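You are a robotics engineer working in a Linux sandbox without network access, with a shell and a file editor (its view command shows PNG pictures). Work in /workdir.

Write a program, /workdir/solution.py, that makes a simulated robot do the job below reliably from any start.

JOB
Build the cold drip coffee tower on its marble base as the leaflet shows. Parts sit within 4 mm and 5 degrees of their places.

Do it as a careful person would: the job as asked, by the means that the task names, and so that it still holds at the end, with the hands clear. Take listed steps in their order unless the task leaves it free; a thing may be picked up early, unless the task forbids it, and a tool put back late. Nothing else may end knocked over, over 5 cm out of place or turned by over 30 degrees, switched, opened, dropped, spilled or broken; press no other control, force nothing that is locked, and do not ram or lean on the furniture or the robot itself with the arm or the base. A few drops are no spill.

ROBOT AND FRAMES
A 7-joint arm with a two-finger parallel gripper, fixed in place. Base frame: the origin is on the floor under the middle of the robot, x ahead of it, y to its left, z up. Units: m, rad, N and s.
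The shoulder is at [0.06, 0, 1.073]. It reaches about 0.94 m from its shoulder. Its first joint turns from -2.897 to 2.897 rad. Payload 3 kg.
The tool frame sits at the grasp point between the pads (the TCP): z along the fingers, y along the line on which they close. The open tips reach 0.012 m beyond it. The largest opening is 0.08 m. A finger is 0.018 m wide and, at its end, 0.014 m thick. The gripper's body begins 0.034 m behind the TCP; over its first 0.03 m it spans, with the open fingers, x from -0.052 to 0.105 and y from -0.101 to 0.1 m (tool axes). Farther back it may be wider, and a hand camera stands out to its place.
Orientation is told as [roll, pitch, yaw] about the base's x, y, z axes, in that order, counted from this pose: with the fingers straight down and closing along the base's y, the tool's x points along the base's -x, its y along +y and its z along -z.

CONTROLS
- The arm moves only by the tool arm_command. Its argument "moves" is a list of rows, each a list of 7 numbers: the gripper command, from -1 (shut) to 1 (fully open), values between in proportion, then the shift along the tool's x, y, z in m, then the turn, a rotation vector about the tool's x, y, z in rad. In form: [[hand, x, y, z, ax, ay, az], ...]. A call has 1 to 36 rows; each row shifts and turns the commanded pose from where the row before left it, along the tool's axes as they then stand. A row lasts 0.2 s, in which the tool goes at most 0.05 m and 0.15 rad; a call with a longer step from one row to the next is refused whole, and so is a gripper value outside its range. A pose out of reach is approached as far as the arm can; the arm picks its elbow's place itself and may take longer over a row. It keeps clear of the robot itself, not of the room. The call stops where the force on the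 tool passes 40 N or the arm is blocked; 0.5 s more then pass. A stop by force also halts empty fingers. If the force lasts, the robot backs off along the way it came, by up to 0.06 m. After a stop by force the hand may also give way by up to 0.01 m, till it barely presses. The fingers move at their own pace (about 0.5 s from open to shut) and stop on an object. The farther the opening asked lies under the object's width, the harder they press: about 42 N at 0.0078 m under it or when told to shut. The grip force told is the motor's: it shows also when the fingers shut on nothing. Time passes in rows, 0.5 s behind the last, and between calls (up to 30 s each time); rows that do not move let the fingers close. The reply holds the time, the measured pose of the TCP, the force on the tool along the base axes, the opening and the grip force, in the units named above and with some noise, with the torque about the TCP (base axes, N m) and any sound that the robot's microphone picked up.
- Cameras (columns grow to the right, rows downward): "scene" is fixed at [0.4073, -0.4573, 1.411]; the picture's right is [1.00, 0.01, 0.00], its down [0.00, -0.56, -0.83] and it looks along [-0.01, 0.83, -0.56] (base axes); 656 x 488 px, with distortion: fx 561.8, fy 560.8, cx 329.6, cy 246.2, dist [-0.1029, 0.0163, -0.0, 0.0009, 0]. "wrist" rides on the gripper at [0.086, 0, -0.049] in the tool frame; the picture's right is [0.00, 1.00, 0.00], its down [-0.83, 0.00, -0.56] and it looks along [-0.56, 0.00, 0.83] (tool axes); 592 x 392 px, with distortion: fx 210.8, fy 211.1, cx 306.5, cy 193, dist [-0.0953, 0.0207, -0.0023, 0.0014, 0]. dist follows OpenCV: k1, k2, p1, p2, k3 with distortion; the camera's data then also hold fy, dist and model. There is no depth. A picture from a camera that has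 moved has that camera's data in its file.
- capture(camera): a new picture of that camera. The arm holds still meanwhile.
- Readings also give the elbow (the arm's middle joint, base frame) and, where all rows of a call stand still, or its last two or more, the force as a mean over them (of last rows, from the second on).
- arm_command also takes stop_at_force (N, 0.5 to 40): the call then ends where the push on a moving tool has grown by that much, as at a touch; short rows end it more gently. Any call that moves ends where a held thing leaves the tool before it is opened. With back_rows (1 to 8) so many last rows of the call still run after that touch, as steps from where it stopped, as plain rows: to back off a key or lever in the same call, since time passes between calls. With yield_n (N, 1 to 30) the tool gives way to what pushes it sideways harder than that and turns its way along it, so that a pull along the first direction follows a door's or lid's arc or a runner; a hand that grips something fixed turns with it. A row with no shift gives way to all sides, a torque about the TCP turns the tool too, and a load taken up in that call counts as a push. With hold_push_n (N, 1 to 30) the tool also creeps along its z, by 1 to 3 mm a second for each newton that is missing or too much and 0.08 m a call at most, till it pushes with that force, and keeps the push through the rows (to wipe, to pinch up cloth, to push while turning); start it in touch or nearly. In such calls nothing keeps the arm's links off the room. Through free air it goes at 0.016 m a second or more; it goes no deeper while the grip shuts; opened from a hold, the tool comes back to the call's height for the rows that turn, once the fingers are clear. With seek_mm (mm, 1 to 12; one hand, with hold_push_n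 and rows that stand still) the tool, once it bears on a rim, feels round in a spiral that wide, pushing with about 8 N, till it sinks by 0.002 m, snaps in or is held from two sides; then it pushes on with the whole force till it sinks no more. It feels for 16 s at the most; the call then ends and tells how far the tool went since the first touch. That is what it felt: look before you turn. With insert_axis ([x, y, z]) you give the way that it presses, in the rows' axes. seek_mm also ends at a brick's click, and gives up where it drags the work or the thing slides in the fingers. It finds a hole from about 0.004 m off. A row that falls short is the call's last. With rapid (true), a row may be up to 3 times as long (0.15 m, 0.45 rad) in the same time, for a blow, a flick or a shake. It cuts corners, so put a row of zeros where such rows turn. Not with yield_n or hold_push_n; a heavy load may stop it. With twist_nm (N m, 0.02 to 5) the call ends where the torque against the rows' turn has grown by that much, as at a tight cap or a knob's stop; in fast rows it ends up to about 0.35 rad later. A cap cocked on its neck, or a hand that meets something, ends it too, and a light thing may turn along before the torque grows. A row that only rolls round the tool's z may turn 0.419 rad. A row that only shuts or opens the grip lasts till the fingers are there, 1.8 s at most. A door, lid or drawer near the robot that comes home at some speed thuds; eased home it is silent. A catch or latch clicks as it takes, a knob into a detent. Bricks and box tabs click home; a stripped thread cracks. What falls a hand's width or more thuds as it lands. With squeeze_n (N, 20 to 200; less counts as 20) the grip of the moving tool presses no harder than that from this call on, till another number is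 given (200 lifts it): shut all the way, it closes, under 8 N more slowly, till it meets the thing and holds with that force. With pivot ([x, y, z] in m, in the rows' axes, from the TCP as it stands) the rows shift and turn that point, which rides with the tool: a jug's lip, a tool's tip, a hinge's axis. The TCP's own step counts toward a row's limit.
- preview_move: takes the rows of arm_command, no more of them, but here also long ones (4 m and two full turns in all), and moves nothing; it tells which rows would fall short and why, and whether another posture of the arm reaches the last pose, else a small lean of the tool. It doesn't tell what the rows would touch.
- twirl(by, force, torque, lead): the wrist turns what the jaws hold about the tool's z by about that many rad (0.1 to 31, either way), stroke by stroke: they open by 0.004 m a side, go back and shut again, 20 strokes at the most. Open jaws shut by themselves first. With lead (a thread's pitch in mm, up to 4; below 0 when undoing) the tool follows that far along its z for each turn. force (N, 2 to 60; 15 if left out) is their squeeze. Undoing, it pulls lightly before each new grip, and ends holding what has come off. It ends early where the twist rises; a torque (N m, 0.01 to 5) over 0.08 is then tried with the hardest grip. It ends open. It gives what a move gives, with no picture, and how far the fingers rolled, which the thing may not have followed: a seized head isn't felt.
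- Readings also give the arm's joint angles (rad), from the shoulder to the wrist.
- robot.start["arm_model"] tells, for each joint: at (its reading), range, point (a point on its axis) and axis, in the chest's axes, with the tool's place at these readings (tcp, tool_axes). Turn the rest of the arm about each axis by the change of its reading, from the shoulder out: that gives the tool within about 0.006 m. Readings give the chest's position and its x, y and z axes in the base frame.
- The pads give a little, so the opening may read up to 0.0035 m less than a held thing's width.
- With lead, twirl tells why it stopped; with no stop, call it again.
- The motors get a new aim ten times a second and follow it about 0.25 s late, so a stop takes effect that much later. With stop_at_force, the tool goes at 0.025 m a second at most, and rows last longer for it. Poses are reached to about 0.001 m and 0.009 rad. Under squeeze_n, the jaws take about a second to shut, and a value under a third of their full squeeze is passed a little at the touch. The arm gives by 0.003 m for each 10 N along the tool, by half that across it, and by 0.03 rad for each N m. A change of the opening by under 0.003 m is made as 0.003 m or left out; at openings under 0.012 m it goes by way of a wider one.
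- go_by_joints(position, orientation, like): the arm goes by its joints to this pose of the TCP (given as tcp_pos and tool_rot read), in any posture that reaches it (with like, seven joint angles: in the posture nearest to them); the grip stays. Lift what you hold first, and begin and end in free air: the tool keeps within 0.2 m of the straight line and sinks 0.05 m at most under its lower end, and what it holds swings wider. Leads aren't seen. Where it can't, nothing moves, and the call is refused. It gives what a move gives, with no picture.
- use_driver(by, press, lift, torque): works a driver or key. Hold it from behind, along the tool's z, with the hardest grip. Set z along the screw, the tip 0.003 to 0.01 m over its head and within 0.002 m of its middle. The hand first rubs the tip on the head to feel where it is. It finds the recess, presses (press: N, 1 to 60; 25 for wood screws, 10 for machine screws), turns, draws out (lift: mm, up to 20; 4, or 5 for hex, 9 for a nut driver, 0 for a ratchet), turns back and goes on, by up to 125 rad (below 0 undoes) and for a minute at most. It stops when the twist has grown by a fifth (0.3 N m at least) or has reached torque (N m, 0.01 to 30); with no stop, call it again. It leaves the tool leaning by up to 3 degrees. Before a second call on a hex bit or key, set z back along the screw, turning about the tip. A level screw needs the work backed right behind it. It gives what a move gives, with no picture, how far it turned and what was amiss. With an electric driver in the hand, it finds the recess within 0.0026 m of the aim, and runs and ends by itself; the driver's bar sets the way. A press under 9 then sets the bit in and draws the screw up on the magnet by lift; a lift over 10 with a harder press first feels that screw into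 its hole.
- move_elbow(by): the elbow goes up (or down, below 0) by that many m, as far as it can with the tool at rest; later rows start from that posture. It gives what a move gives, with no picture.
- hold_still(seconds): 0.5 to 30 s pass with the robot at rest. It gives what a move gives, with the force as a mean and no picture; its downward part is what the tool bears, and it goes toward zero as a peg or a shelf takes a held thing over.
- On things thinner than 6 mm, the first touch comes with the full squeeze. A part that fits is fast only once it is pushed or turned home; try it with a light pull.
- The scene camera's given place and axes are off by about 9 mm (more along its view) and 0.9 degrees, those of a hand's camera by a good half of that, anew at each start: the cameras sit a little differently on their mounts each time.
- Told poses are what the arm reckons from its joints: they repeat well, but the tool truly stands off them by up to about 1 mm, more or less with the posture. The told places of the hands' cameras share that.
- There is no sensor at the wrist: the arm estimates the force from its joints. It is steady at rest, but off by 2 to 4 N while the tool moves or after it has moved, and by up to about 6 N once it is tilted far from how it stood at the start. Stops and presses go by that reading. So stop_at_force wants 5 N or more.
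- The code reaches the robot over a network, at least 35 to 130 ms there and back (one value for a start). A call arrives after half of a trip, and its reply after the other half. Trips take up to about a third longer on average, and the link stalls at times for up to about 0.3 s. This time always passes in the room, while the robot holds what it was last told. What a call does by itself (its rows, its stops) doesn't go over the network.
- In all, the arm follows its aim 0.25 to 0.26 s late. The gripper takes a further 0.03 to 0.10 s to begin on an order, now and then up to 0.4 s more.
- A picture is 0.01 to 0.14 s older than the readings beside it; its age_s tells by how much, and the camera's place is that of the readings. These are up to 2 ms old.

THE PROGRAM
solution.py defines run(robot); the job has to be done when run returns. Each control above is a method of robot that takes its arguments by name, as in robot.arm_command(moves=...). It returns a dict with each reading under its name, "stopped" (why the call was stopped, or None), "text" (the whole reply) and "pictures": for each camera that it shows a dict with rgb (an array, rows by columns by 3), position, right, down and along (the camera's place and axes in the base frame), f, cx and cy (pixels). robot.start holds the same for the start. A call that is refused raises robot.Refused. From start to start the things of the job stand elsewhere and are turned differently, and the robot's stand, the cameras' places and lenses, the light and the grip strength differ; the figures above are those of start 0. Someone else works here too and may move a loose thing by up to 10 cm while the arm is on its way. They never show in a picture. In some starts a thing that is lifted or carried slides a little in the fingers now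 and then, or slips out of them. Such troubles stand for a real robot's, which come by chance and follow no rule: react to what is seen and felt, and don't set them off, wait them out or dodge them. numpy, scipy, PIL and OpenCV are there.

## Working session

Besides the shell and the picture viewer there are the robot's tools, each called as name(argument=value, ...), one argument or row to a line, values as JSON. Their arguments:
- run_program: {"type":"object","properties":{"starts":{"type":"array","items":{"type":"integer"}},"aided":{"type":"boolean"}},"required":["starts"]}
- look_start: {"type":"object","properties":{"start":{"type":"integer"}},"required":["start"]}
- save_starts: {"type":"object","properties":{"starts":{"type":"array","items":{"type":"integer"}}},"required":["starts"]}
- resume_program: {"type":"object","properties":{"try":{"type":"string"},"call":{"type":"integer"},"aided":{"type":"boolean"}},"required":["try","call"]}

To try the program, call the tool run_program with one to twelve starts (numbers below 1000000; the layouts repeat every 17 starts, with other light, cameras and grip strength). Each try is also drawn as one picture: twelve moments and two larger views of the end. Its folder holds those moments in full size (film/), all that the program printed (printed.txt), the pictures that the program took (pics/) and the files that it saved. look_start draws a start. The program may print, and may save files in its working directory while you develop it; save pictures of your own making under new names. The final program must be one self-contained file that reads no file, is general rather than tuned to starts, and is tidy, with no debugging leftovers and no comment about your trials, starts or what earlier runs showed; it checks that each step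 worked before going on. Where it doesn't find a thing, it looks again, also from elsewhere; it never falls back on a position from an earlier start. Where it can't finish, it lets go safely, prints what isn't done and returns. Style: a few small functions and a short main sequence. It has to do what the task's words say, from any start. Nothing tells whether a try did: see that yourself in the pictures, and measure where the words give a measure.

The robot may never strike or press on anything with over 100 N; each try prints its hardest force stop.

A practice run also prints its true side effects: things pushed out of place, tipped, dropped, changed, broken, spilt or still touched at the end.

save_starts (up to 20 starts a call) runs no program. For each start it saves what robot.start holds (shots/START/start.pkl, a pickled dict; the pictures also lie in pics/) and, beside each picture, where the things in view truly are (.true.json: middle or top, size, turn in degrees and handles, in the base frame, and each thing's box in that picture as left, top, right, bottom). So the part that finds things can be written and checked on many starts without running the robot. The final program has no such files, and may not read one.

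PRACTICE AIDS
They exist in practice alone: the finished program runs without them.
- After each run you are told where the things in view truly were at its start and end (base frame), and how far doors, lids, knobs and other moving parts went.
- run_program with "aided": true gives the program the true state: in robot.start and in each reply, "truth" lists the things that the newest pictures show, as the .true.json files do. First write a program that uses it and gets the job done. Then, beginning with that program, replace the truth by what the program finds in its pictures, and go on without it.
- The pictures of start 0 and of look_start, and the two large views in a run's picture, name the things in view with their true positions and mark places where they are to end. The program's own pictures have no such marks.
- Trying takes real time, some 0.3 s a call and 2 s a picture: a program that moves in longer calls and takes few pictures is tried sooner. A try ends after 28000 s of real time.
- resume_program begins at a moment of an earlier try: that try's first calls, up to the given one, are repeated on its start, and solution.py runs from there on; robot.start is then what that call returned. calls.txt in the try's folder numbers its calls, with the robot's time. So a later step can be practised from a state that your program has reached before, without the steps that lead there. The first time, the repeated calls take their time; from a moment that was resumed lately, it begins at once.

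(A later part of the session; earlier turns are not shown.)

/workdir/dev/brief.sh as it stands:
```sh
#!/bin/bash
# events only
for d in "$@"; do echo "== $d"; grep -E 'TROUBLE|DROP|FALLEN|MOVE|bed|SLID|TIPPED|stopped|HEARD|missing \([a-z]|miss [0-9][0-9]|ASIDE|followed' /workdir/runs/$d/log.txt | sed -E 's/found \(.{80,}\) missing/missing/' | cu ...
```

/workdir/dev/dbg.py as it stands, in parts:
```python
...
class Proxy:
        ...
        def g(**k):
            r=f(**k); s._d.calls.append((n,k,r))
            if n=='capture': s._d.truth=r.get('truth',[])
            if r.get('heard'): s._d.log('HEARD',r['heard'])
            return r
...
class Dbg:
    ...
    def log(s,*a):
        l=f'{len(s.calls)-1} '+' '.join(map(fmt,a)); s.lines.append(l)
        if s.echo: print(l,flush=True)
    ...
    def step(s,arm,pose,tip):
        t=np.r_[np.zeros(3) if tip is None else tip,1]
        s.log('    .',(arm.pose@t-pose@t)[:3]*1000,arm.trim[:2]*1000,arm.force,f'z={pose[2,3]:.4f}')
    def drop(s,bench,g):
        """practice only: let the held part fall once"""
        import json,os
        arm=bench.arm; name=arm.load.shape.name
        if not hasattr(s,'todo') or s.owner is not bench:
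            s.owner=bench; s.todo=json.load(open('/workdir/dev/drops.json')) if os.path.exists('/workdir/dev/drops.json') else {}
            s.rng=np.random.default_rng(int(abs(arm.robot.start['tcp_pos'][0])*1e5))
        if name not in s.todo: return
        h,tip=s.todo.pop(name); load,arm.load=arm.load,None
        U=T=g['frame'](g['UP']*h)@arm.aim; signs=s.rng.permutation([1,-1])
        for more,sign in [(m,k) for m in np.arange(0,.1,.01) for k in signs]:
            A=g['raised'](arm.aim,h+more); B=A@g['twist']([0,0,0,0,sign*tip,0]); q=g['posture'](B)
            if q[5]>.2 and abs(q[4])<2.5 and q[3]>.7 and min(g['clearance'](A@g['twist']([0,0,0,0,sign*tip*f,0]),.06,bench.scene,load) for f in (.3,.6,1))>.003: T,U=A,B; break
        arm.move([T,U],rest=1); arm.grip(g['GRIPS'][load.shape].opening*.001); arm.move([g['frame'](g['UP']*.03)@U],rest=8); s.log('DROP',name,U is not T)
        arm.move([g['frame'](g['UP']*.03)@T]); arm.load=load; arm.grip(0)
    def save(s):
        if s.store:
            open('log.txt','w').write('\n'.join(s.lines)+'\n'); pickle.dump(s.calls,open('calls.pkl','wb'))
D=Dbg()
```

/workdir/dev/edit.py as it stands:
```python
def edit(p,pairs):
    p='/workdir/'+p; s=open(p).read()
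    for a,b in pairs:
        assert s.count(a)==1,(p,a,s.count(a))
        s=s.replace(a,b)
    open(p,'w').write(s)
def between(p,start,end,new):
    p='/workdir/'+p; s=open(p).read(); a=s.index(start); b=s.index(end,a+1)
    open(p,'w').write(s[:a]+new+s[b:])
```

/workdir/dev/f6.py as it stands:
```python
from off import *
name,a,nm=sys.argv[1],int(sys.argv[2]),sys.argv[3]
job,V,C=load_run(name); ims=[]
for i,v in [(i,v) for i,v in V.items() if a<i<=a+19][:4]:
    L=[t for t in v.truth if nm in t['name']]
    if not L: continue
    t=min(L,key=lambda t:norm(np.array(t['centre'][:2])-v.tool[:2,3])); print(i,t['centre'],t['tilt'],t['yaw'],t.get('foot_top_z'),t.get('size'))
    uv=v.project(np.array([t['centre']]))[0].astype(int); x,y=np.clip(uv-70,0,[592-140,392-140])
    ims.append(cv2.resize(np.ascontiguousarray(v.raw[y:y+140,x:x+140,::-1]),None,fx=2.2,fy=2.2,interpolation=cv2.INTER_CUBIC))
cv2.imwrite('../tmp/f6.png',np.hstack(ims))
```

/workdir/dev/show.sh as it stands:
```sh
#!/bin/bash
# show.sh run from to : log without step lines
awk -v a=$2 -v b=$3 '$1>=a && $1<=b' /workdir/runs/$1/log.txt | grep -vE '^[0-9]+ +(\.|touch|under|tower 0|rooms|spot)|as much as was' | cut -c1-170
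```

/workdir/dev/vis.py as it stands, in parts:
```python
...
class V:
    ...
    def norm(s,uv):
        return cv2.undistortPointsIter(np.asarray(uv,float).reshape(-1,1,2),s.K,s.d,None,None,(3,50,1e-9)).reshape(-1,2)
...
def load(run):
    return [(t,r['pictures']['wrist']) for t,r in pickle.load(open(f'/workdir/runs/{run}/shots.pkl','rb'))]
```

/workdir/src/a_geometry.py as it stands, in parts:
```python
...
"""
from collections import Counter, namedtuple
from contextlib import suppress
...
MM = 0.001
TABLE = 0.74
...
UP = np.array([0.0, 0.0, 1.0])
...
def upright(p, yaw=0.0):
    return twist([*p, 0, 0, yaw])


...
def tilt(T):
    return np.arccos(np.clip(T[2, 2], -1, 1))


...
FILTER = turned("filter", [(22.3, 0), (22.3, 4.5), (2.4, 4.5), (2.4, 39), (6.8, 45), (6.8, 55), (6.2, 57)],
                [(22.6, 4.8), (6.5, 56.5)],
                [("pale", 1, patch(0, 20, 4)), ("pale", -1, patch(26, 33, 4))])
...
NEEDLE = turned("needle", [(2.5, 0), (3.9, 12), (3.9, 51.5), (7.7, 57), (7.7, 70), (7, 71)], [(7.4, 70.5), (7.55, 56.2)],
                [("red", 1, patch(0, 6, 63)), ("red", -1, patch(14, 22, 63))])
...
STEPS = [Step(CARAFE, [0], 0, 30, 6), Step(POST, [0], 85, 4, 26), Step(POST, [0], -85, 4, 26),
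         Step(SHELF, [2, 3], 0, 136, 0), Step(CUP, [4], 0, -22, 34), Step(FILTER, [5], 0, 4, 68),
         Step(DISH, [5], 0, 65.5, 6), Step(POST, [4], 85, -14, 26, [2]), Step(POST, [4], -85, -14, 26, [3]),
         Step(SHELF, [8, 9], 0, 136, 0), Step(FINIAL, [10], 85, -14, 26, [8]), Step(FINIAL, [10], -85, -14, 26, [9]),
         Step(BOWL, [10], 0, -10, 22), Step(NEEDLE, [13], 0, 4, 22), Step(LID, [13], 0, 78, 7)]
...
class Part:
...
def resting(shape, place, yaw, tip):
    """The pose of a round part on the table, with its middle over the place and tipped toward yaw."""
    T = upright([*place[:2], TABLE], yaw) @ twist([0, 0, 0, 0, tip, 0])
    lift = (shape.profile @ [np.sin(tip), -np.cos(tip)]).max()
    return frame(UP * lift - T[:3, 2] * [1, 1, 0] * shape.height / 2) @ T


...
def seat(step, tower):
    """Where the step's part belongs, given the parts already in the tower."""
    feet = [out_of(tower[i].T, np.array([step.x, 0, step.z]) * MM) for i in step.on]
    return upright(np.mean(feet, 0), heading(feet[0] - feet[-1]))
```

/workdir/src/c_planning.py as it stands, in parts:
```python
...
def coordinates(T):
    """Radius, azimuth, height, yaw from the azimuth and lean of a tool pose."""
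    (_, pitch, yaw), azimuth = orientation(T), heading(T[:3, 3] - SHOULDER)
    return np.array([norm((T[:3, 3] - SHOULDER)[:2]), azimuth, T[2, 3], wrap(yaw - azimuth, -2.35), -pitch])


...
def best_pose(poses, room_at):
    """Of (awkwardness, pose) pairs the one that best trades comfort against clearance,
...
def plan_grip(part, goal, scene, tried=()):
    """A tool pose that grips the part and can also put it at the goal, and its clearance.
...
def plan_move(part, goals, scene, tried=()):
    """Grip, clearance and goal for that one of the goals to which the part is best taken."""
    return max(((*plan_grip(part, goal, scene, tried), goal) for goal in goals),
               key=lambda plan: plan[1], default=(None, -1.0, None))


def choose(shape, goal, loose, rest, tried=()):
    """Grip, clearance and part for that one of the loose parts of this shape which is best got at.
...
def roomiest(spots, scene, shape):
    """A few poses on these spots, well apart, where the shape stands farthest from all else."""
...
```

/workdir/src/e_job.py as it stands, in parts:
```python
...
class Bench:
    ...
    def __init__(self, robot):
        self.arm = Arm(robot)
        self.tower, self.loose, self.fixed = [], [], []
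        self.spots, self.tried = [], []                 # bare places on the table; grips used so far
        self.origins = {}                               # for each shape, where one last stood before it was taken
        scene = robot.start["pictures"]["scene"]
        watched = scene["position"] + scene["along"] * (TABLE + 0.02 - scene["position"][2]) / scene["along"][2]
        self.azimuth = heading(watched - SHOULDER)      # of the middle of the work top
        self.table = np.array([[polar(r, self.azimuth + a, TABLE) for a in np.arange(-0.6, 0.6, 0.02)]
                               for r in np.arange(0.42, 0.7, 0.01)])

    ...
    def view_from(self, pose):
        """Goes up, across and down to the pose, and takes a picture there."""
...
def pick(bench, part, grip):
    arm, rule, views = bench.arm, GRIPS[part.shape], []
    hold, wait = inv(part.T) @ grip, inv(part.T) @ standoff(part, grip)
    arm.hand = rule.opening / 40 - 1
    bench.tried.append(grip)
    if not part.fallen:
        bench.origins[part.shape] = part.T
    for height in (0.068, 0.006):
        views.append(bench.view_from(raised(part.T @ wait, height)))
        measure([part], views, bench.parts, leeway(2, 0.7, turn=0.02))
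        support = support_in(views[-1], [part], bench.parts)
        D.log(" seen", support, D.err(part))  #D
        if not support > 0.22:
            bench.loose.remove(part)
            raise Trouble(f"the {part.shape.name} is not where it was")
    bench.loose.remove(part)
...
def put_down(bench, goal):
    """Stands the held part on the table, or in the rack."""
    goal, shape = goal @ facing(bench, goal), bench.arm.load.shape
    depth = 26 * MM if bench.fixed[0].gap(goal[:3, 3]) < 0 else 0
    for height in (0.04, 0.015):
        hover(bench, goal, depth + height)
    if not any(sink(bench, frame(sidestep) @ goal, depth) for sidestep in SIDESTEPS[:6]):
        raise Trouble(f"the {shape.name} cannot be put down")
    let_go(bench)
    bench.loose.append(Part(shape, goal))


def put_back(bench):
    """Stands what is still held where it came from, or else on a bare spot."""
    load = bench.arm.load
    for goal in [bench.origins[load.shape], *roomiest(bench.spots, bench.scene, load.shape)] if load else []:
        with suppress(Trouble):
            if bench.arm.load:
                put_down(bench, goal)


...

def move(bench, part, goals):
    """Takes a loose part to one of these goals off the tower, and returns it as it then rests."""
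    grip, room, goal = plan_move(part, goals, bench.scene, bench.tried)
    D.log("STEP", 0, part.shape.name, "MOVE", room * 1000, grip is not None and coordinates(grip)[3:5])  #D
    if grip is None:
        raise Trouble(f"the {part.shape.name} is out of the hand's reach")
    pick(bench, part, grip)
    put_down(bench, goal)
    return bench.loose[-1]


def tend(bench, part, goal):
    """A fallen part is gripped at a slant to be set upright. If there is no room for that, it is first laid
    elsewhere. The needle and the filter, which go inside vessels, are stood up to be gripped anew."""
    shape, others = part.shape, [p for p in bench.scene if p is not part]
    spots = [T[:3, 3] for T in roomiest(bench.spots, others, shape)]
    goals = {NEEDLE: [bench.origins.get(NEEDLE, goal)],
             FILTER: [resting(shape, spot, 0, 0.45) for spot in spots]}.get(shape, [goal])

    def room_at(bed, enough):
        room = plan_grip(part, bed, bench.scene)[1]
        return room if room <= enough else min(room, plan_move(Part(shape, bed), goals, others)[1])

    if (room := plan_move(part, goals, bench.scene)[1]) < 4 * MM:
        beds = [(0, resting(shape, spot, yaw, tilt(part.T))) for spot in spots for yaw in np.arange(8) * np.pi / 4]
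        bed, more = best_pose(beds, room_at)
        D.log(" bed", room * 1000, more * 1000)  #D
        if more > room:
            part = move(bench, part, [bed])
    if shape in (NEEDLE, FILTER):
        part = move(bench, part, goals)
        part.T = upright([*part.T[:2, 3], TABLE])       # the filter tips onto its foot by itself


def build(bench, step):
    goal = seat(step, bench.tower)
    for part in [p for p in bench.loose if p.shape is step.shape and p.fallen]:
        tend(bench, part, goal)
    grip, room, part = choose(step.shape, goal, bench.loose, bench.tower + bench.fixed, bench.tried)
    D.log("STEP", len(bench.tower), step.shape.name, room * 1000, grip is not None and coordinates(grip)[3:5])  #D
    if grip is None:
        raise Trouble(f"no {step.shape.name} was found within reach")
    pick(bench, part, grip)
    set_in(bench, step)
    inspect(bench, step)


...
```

View /workdir/tmp/f6.png

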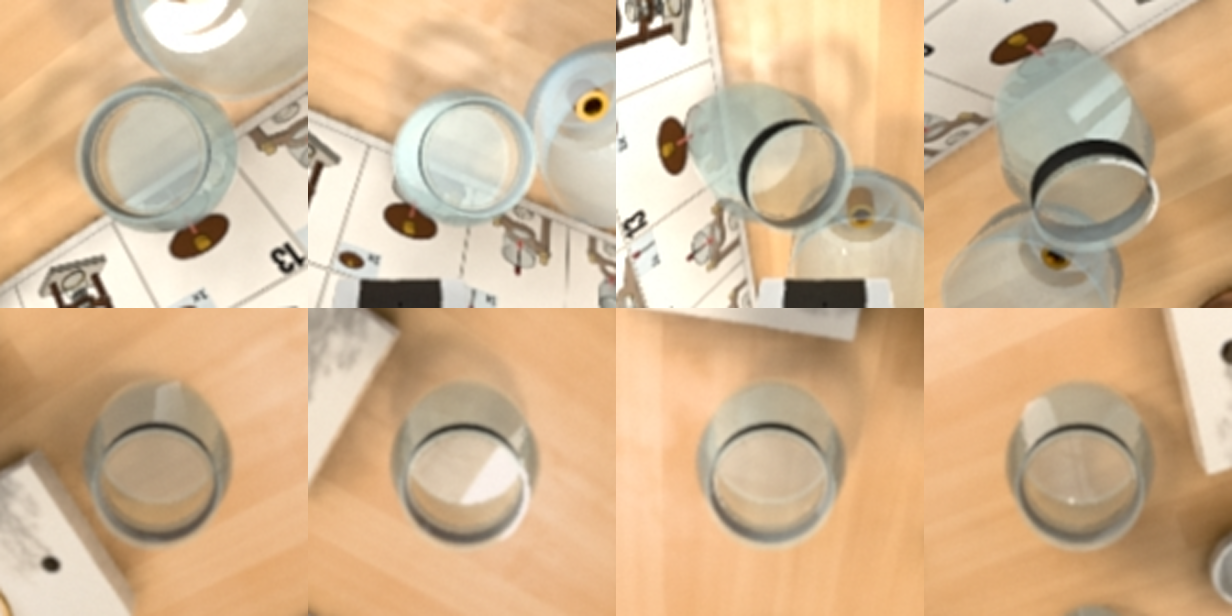

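```bash
cd /workdir/dev && python3 - <<'E'
from edit import *
J='src/e_job.py'
between(J,'def move(bench','def build(bench','''def move(bench, part, goals):
    """Takes a loose part to one of these goals off the tower, if it can. Returns the part as it then rests."""
    grip, room, goal = plan_move(part, goals, bench.scene, bench.tried)
    D.log("STEP", 0, part.shape.name, "MOVE", room * 1000, grip is not None and coordinates(grip)[3:5])  #D
    if grip is None:
        return part
    pick(bench, part, grip)
    return put_down(bench, goal)


def tend(bench, part):
    """A fallen part is gripped at a slant to be set upright; if there will be no room for that, it is laid
    elsewhere. The needle and the filter, which go inside vessels, are stood up to be gripped anew."""
    shape, tower = part.shape, list(bench.tower)
    while (step := STEPS[len(tower) - 1]).shape is not shape:
        tower.append(Part(step.shape, seat(step, tower)))
    later = tower + [p for p in bench.loose if p is not part] + bench.fixed
    spots = [T[:3, 3] for T in roomiest(bench.spots, later, shape)]
    goals = {NEEDLE: bench.origins[NEEDLE][-1:], FILTER: [resting(shape, spot, 0, 0.45) for spot in spots]
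             }.get(shape, [seat(step, tower)])

    def room_at(bed, enough):
        room = plan_grip(part, bed, bench.scene)[1]
        return room if room <= enough else min(room, plan_move(Part(shape, bed), goals, later)[1])

    if (room := plan_move(part, goals, later)[1]) < 4 * MM:
        beds = [(0, resting(shape, spot, yaw, tilt(part.T))) for spot in spots for yaw in np.arange(8) * np.pi / 4]
        bed, more = best_pose(beds, room_at)
        D.log(" bed", room * 1000, more * 1000)  #D
        if more > room + 2 * MM:
            part = move(bench, part, [bed])
    if shape in (NEEDLE, FILTER):
        move(bench, part, goals)


''')
edit(J,[('''    goal = seat(step, bench.tower)
    for part in [p for p in bench.loose if p.shape is step.shape and p.fallen]:
        tend(bench, part, goal)
    grip, room, part = choose(step.shape, goal, bench.loose,''','''    for part in [p for p in bench.loose if p.fallen]:
        tend(bench, part)
    grip, room, part = choose(step.shape, seat(step, bench.tower), bench.loose,'''),
('''    bench.loose.append(Part(shape, goal))
''','''    if shape is FILTER and tilt(goal) < 1:      # let go at a slant, it tips onto its foot
        goal = upright([*goal[:2, 3], TABLE])
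    bench.loose.append(Part(shape, goal))
    return bench.loose[-1]
'''),
('"""Stands the held part on the table, or in the rack."""','"""Leaves the held part on the table, or in the rack, and returns it."""'),
("        self.origins = {}                               # for each shape, where one last stood before it was taken","        self.origins = defaultdict(list)                # for each shape, where one stood before it was taken"),
("bench.origins[part.shape] = part.T","bench.origins[part.shape].append(part.T)"),
("[bench.origins[load.shape], *roomiest(bench.spots, bench.scene, load.shape)]","bench.origins[load.shape][-1:] + roomiest(bench.spots, bench.scene, load.shape)"),
])
edit('src/a_geometry.py',[("import Counter, namedtuple","import Counter, defaultdict, namedtuple")])
edit('dev/dbg.py',[("for m in np.arange(0,.1,.01) for k in signs]","for m in np.arange(0,.13,.01) for k in signs]")])
E
sed -n '/^def put_back/,/^# ---/p' ../src/e_job.py
```

```text
def put_back(bench):
    """Stands what is still held where it came from, or else on a bare spot."""
    load = bench.arm.load
    for goal in bench.origins[load.shape][-1:] + roomiest(bench.spots, bench.scene, load.shape) if load else []:
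        with suppress(Trouble):
            if bench.arm.load:
                put_down(bench, goal)


# ---------------------------------------------------------------- the job
```

```bash
cd /workdir/dev && python3 - <<'E'
from edit import *
J='src/e_job.py'
edit(J,[('''    if not part.fallen:
        bench.origins[part.shape].append(part.T)
''','''    bench.origins[part.shape].append(part.T)
'''),("bench.origins[NEEDLE][-1:]","bench.origins[NEEDLE][:1]"),
("# for each shape, where one stood before it was taken","# for each shape, the poses from which one was taken"),
('"""Stands what is still held where it came from, or else on a bare spot."""','"""Leaves what is still held where it came from, or else on a bare spot."""')])
between('dev/dbg.py',"        h,tip=s.todo.pop(name)","    def save(s)","""        tip=s.todo.pop(name); load=arm.load; UP=g['UP']; best=None
        spots=[T[:3,3] for T in g['roomiest'](bench.spots,bench.scene,load.shape)]; spots.sort(key=lambda p:abs(g['coordinates'](g['frame'](p))[0]-.58))
        for z in np.arange(.79,.95,.01):
            for p in spots[:3]:
                for turn in s.rng.uniform(-2.2,3.5,8):
                    r,az=g['coordinates'](g['frame'](p))[:2]; U=g['from_coordinates'](r,az,z,turn,-tip); q=g['posture'](U)
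                    low=g['out_of'](U@load.T,load.shape.edges[:,:3])[:,2].min()
                    if best is None and ((g['LIMITS'][:,0]<q)&(q<g['LIMITS'][:,1])).all() and low>.745 and np.linalg.norm(g['tool_at'](q)-U)<.01 and g['clearance'](U,.07,bench.scene,load)>.005: best=U
        s.log('DROP',name,best is not None and best[2,3])
        if best is not None: bench.view_from(best)
        arm.load=None; arm.grip(g['GRIPS'][load.shape].opening*.001); arm.move([g['raised'](arm.aim,.08)],rest=8); arm.load=load; arm.grip(0)
""")
E
echo '{"carafe":1.3,"cup":1.3,"needle":1.0,"filter":1.3,"post":1.2}' > drops.json; cd ..; python3 dev/build.py
```

```text
1388 lines
```

run_program(
  starts=[146,147,148],
  aided=true,
)

```text
start 146: the program ran to its end; ended at 2346 s after 1471 calls; force stops 0; side effects: none; picture: runs/031_start146/film.png
truly, at the start (base frame, m): marble tower base middle [0.36, 0.349, 0.758], turned -155.0 degrees; walnut post middle [0.609, 0.32, 0.81], turned -45.0 degrees; walnut post middle [0.645, 0.284, 0.81], turned -45.0 degrees; walnut post middle [0.68, 0.249, 0.81], turned -45.0 degrees; walnut post middle [0.716, 0.214, 0.81], turned -45.0 degrees; walnut ring shelf middle [0.618, 0.109, 0.746], turned -41.0 degrees; brass finial middle [0.494, 0.439, 0.766], turned 21.0 degrees; walnut ring shelf middle [0.459, 0.088, 0.746], turned 142.0 degrees; brass finial middle [0.742, 0.157, 0.766], turned -124.0 degrees; small glass carafe middle [0.192, 0.693, 0.781], turned 59.0 degrees; glass grounds cup middle [0.27, 0.473, 0.776], turned -54.0 degrees; steel filter disc middle [0.113, 0.44, 0.768], turned -34.0 degrees; white drip dish middle [0.054, 0.638, 0.749], turned -178.0 degrees; glass water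 bowl middle [0.33, 0.559, 0.782], turned -136.0 degrees; red valve needle middle [0.66, 0.193, 0.775], turned -45.0 degrees; walnut tower lid middle [0.135, 0.568, 0.756], turned -43.0 degrees
truly, at the end (base frame, m): marble tower base middle [0.36, 0.349, 0.758], turned -155.0 degrees; walnut post middle [0.284, 0.313, 0.934], turned -45.0 degrees; walnut post middle [0.437, 0.386, 0.812], turned 45.0 degrees; walnut post middle [0.438, 0.386, 0.934], turned -31.0 degrees; walnut post middle [0.284, 0.313, 0.812], turned -44.0 degrees; walnut ring shelf middle [0.361, 0.349, 1.008], turned 25.0 degrees; brass finial middle [0.284, 0.313, 1.014], turned 81.0 degrees; walnut ring shelf middle [0.361, 0.349, 0.886], turned -155.0 degrees; brass finial middle [0.437, 0.386, 1.014], turned -92.0 degrees; small glass carafe middle [0.361, 0.349, 0.811], turned 22.0 degrees; glass grounds cup middle [0.36, 0.349, 0.894], turned -63.0 degrees; steel filter disc middle [0.361, 0.349, 0.89], turned -29.0 degrees; white drip dish middle [0.36, 0.349, 0.932], turned 136.0 degrees; glass water bowl middle [0.361, 0.349, 1.034], turned -151.0 degrees; red valve needle middle [0.305, 0.467, 0.746], turned 8.0 degrees; walnut tower lid middle [0.135, 0.568, 0.756], turned -43.0 degrees
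Not done, because something is in the way to the needle: needle, lid

start 147: the program ran to its end; ended at 856 s after 487 calls; force stops 0; side effects: none; picture: runs/031_start147/film.png
truly, at the start (base frame, m): marble tower base middle [0.275, 0.503, 0.758], turned -71.0 degrees; walnut post middle [0.502, 0.439, 0.81], turned -45.0 degrees; walnut post middle [0.537, 0.404, 0.81], turned -45.0 degrees; walnut post middle [0.572, 0.368, 0.81], turned -45.0 degrees; walnut post middle [0.608, 0.333, 0.81], turned -45.0 degrees; walnut ring shelf middle [0.512, 0.218, 0.746], turned -42.0 degrees; brass finial middle [0.352, 0.355, 0.766], turned 123.0 degrees; walnut ring shelf middle [0.347, 0.224, 0.746], turned -46.0 degrees; brass finial middle [0.648, 0.281, 0.766], turned -7.0 degrees; small glass carafe middle [0.074, 0.609, 0.781], turned 35.0 degrees; glass grounds cup middle [-0.016, 0.562, 0.776], turned 136.0 degrees; steel filter disc middle [0.155, 0.373, 0.768], turned 36.0 degrees; white drip dish middle [0.091, 0.452, 0.749], turned 70.0 degrees; glass water bowl middle [0.053, 0.818, 0.782], turned -152.0 degrees; red valve needle middle [0.552, 0.313, 0.775], turned -45.0 degrees; walnut tower lid middle [-0.004, 0.701, 0.756], turned 49.0 degrees
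truly, at the end (base frame, m): marble tower base middle [0.275, 0.503, 0.758], turned -71.0 degrees; walnut post middle [0.502, 0.439, 0.81], turned -45.0 degrees; walnut post middle [0.537, 0.404, 0.81], turned -45.0 degrees; walnut post middle [0.302, 0.422, 0.812], turned -105.0 degrees; walnut post middle [0.248, 0.584, 0.812], turned -84.0 degrees; walnut ring shelf middle [0.512, 0.218, 0.746], turned -42.0 degrees; brass finial middle [0.352, 0.355, 0.766], turned 123.0 degrees; walnut ring shelf middle [0.276, 0.503, 0.886], turned 108.0 degrees; brass finial middle [0.648, 0.281, 0.766], turned -7.0 degrees; small glass carafe middle [0.275, 0.502, 0.811], turned 46.0 degrees; glass grounds cup middle [0.155, 0.536, 0.772], turned 111.0 degrees; steel filter disc middle [0.155, 0.373, 0.768], turned 36.0 degrees; white drip dish middle [0.091, 0.452, 0.749], turned 70.0 degrees; glass water bowl middle [0.053, 0.818, 0.782], turned -152.0 degrees; red valve needle middle [0.552, 0.313, 0.775], turned -45.0 degrees; walnut tower lid middle [-0.007, 0.706, 0.756], turned 50.0 degrees
Not done, because the cup is not where it was: cup, filter, dish, post, post, shelf, finial, finial, bowl, needle, lid

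start 148: the program ran to its end; ended at 2081 s after 1341 calls; force stops 0; side effects: none; picture: runs/031_start148/film.png
truly, at the start (base frame, m): marble tower base middle [0.629, 0.035, 0.758], turned -87.0 degrees; walnut post middle [0.756, -0.165, 0.81], turned -89.0 degrees; walnut post middle [0.757, -0.215, 0.81], turned -89.0 degrees; walnut post middle [0.759, -0.265, 0.81], turned -89.0 degrees; walnut post middle [0.76, -0.315, 0.81], turned -89.0 degrees; walnut ring shelf middle [0.596, -0.265, 0.746], turned -87.0 degrees; brass finial middle [0.698, -0.375, 0.766], turned -11.0 degrees; walnut ring shelf middle [0.451, -0.208, 0.746], turned -95.0 degrees; brass finial middle [0.703, -0.216, 0.768], turned -89.0 degrees; small glass carafe middle [0.671, 0.233, 0.781], turned 139.0 degrees; glass grounds cup middle [0.497, 0.223, 0.776], turned 111.0 degrees; steel filter disc middle [0.508, -0.016, 0.768], turned 65.0 degrees; white drip dish middle [0.495, 0.389, 0.749], turned 5.0 degrees; glass water bowl middle [0.717, 0.377, 0.782], turned -92.0 degrees; red valve needle middle [0.705, -0.291, 0.775], turned -89.0 degrees; walnut tower lid middle [0.6, 0.36, 0.756], turned -90.0 degrees
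truly, at the end (base frame, m): marble tower base middle [0.629, 0.035, 0.758], turned -87.0 degrees; walnut post middle [0.633, -0.05, 0.934], turned 14.0 degrees; walnut post middle [0.625, 0.12, 0.812], turned -14.0 degrees; walnut post middle [0.633, -0.05, 0.812], turned -13.0 degrees; walnut post middle [0.625, 0.12, 0.934], turned -58.0 degrees; walnut ring shelf middle [0.628, 0.035, 1.008], turned -87.0 degrees; brass finial middle [0.624, 0.12, 1.014], turned 34.0 degrees; walnut ring shelf middle [0.628, 0.036, 0.886], turned -87.0 degrees; brass finial middle [0.632, -0.05, 1.014], turned -43.0 degrees; small glass carafe middle [0.628, 0.036, 0.811], turned -62.0 degrees; glass grounds cup middle [0.629, 0.036, 0.894], turned -127.0 degrees; steel filter disc middle [0.63, 0.037, 0.89], turned 102.0 degrees; white drip dish middle [0.63, 0.036, 0.932], turned -21.0 degrees; glass water bowl middle [0.628, 0.035, 1.034], turned -124.0 degrees; red valve needle middle [0.626, -0.295, 0.746], turned 47.0 degrees; walnut tower lid middle [0.6, 0.36, 0.756], turned -90.0 degrees
Not done, because no needle was found within reach: needle, lid
```

```bash
cd /workdir && dev/brief.sh 031_start146 031_start147 031_start148 | grep -v "slipped\|followed" | cut -c1-130
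```

```text
== 031_start146
65 STEP 0 finial MOVE 28 [-0.00 -0.00]
115 DROP carafe 0.81
140 found ((carafe FALLEN <-0.7 0.0 -0.2 T90>)) missing ()
196 DROP post 0.83
202 HEARD thud
221 found ((post FALLEN <-0.5 0.1 0.5 T90>)) missing ()
221  bed -1000 -1000
273  bed -1000 -1000
320  bed -1000 -1000
354  bed -1000 -1000
372 DROP cup 0.82
397 found ((cup FALLEN <-1.1 -0.2 0.4 T80>)) missing ()
397  bed -1000 -1000
397  bed 0.671 3.16
397 STEP 0 cup MOVE 3.16 [0.74 0.01]
403 TROUBLE the cup is not where it was
420 found ((cup FALLEN <-0.8 -0.3 1.1 T80>)) missing ()
420  bed -1000 -1000
420  bed 1.27 3.9
420 STEP 0 cup MOVE 0.73 [0.90 -0.57]
446  held 0.288 <0.4 0.3 -20.4 T80> d[-10.5 -5.23 17.2] tilt 0.2 SLID 
496 TROUBLE the cup cannot be put down
557 miss 101 0.00388 [0.39 0.26 0.85 -0.54 0.79] [0.39 0.26 0.95 -0.54 0.78]
592  bed 2.87 10.6
592 STEP 0 post MOVE 10.6 [-1.75 -0.00]
619  held 0.363 <0.3 0.1 3.0 T90> d[1.29 0.22 -4.35] tilt 1.1 SLID tipped 0.56
633 TROUBLE the cup is not where it was
718 DROP filter 0.79
743 found ((filter FALLEN <-0.1 -0.3 0.4 T107>)) missing ()
743  bed 2.91 9.65
743 STEP 0 filter MOVE 9.98 [-0.84 -0.10]
782 STEP 0 filter MOVE 9.65 [1.63 -0.80]
1179 DROP needle 0.79
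1203 found () missing (needle)
1240 found ((needle FALLEN <612.9 -508.3 1.3 T86>)) missing ()
1240 STEP 0 needle MOVE 9.65 [-2.31 -0.80]
1259 TROUBLE something is in the way to the needle
1275 found () missing (needle)
1312 found ((needle FALLEN <614.7 -506.1 1.3 T86>)) missing ()
1312 STEP 0 needle MOVE 9.65 [3.93 -0.80]
1328 TROUBLE something is in the way to the needle
1344 found () missing (needle)
1381 found ((needle FALLEN <617.7 -505.0 1.5 T86>)) missing ()
1381 STEP 0 needle MOVE 9.65 [-2.34 -0.80]
1396 TROUBLE something is in the way to the needle
1412 found () missing (needle)
1449 found ((needle FALLEN <619.8 -504.3 0.6 T86>)) missing ()
1449 STEP 0 needle MOVE 9.65 [3.91 -0.80]
1466 TROUBLE something is in the way to the needle
== 031_start147
80 DROP carafe 0.83
104 found ((carafe FALLEN <0.2 0.4 -0.0 T90>)) missing ()
104  bed -1000 8.85
104 STEP 0 carafe MOVE 8.85 [1.20 -0.10]
192 DROP post 0.8
216 found ((post FALLEN <1.2 -5.5 0.5 T90>)) missing ()
240  held 0.365 <-0.3 -0.4 1.0 T3> d[-1.36 1.34 5.32] tilt 2.2 SLID tipped 0.59
365 DROP cup 0.79
390 found ((cup FALLEN <0.5 0.7 0.8 T80>)) missing ()
411 HEARD thud
411 stopped in row 5: the held thing left the tool; the commanded pose is now the measured one [-0.30 0.70 2.10] [-0.02 0.56 0.98]
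427 found ((cup FALLEN <0.7 -0.1 0.6 T80>)) missing ()
427  bed -1000 6.97
427 STEP 0 cup MOVE 6.97 [-1.08 -0.00]
435 TROUBLE the cup is not where it was
451 found ((cup FALLEN <0.7 0.0 0.6 T80>)) missing ()
451  bed -1000 6.85
451 STEP 0 cup MOVE 6.85 [-1.09 -0.00]
459 TROUBLE the cup is not where it was
475 found ((cup FALLEN <0.9 -0.1 0.7 T80>)) missing ()
475  bed -1000 6.69
475 STEP 0 cup MOVE 6.69 [-1.08 -0.00]
483 TROUBLE the cup is not where it was
== 031_start148
83 DROP carafe 0.81
108 found ((carafe FALLEN <0.1 -0.0 -1.1 T90>)) missing ()
131  held 0.511 <-0.8 0.1 1.0> d[-2.39 -1.13 2.07] tilt 1.2 SLID 
167 DROP post 0.8
190 found ((post FALLEN <-0.6 0.0 -1.0 T90>)) missing ()
190  bed -1000 -1000
239  bed -1000 -1000
286  bed -1000 -1000
318  bed -1000 -1000
335 DROP cup 0.79
360 found ((cup FALLEN <-1.0 0.8 -0.3 T80>)) missing ()
360  bed -1000 14
360 STEP 0 post MOVE 19.8 [-1.08 -0.00]
384  held 0.403 <0.0 0.6 0.8 T88> d[-0.28 -0.04 3.99] tilt 2.6 SLID tipped 0.51
458 DROP filter 0.79
483 found ((filter FALLEN <-0.3 1.0 -1.0 T107>)) missing ()
483  bed -1000 9.65
483 STEP 0 filter MOVE 26.2 [0.52 -0.00]
517 STEP 0 filter MOVE 9.65 [1.83 -0.80]
768 TROUBLE the shelf sits askew
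840  held 0.438 <0.9 0.9 -1.0> d[-1.88 0.44 8.27] tilt 0.2 SLID 
966 DROP needle 0.79
992 found () missing (needle)
1029 found () missing (needle)
1066 found () missing (needle)
1066 TROUBLE no needle was found within reach
1082 found () missing (needle)
1119 found () missing (needle)
1156 found () missing (needle)
1156 TROUBLE no needle was found within reach
1172 found () missing (needle)
1209 found () missing (needle)
1246 found () missing (needle)
1246 TROUBLE no needle was found within reach
1262 found () missing (needle)
1299 found () missing (needle)
1336 found () missing (needle)
1336 TROUBLE no needle was found within reach
```

```bash
cd /workdir/dev && OMP_NUM_THREADS=1 timeout 500 python3 f8.py 031_start146:1203:needle 031_start148:992:needle 031_start147:427:cup; python3 f6.py 031_start146 1186 needle >/dev/null; cp ../tmp/f6.png ../tmp/f6a.png; python3 f6.py 031_start147 411 cup > /dev/null;  python3 -c "
import cv2,numpy as np
cv2.imwrite('../tmp/f6.png',np.vstack([cv2.imread('../tmp/f6a.png'),cv2.imread('../tmp/f6.png')]))"; cd ..; dev/show.sh 031_start147 390 436; dev/show.sh 031_start146 397 500 | head -40
```

```text
390 found ((cup FALLEN <0.5 0.7 0.8 T80>)) missing ()
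390 STEP 5 cup 12 [-0.55 0.48]
396  seen 0.447 <0.4 1.1 0.9 T80>
398  seen 0.344 <0.1 0.8 1.4 T80>
409  width 0.0528 [0.00 -0.60 0.60]
410  placing 31.9 [-0.13 -0.89]
411 HEARD thud
411 stopped in row 5: the held thing left the tool; the commanded pose is now the measured one [-0.30 0.70 2.10] [-0.02 0.56 0.98]
411 TROUBLE the cup has slipped out of the fingers
427 found ((cup FALLEN <0.7 -0.1 0.6 T80>)) missing ()
427  bed -1000 6.97
427 STEP 0 cup MOVE 6.97 [-1.08 -0.00]
433  seen 0.245 <1.5 0.5 -0.2 T80>
435  seen 0.202 <1.6 0.3 -0.0 T80>
435 TROUBLE the cup is not where it was
397 found ((cup FALLEN <-1.1 -0.2 0.4 T80>)) missing ()
397  bed -1000 -1000
397  bed 0.671 3.16
397 STEP 0 cup MOVE 3.16 [0.74 0.01]
401  seen 0.225 <-1.1 0.2 0.4 T80>
403  seen 0.202 <-1.1 0.4 0.7 T80>
403 TROUBLE the cup is not where it was
420 found ((cup FALLEN <-0.8 -0.3 1.1 T80>)) missing ()
420  bed -1000 -1000
420  bed 1.27 3.9
420 STEP 0 cup MOVE 0.73 [0.90 -0.57]
425  seen 0.396 <-1.0 0.3 1.2 T80>
427  seen 0.389 <-0.9 0.4 1.2 T80>
438  width 0.0525 [0.30 0.80 0.80]
439  placing 33 [0.01 -0.57]
444  held 0.209 <1.5 0.3 0.0 T80> d[-0.24 -0.87 0.03] tilt 0.7  
446  held 0.288 <0.4 0.3 -20.4 T80> d[-10.5 -5.23 17.2] tilt 0.2 SLID 
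454  down -6.03 <1.2 0.4 -20.4 T80> [0.70 -0.20 2.00]
461  down -5.78 <1.2 0.3 -20.3 T80> [0.70 1.20 2.10]
472  down -5.78 <2.2 1.6 -20.3 T80> [1.30 0.20 1.50]
480  down -5.68 <0.4 1.1 -20.2 T80> [1.30 0.60 1.70]
487  down -5.48 <0.6 -0.0 -20.0 T80> [1.20 0.10 2.40]
495  down -5.78 <2.3 -0.0 -20.3 T80> [1.40 -0.40 2.70]
496 TROUBLE the cup cannot be put down
496  placing 7.25 [0.89 -0.58]bash:  8794 Killed                     OMP_NUM_THREADS=1 timeout 500 python3 f8.py 031_start146:1203:needle 031_start148:992:needle 031_start147:427:cup
```

View /workdir/tmp/f6.png

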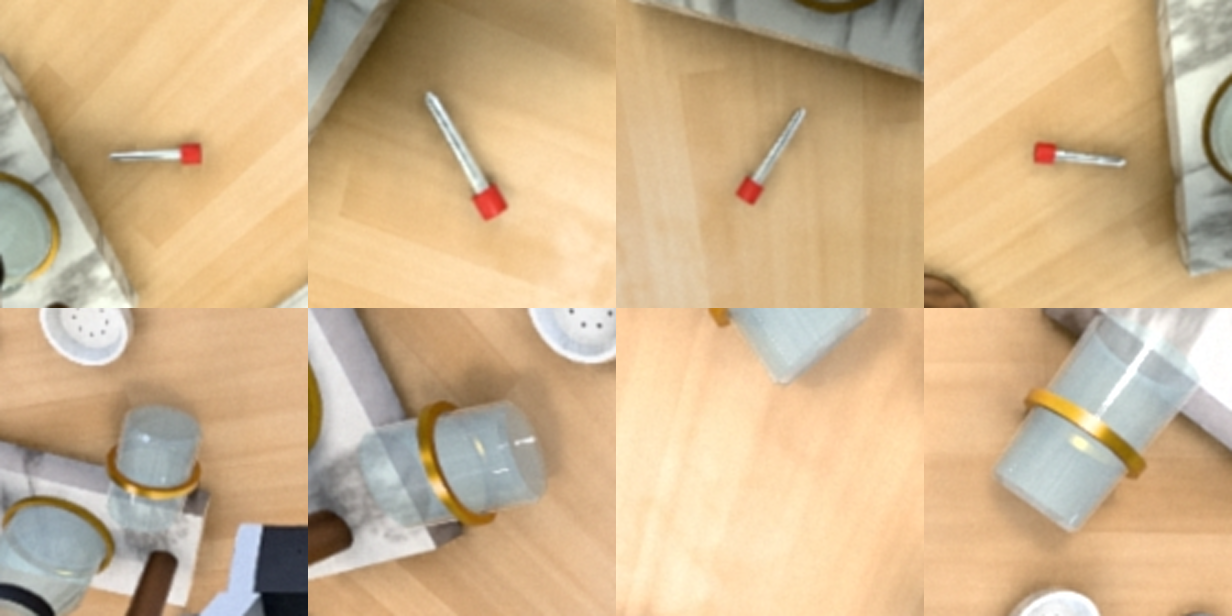

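```bash
cd /workdir; ls; wc -l src/*.py; cat dev/drops.json; ls runs | tail -5
```

```text
dev
pics
runs
shots
solution.py
src
start0
tmp
  296 src/a_geometry.py
  317 src/b_vision.py
  274 src/c_planning.py
  105 src/d_arm.py
  394 src/e_job.py
 1386 total
{"carafe":1.3,"cup":1.3,"needle":1.0,"filter":1.3,"post":1.2}
030_start144
030_start145
031_start146
031_start147
031_start148
```

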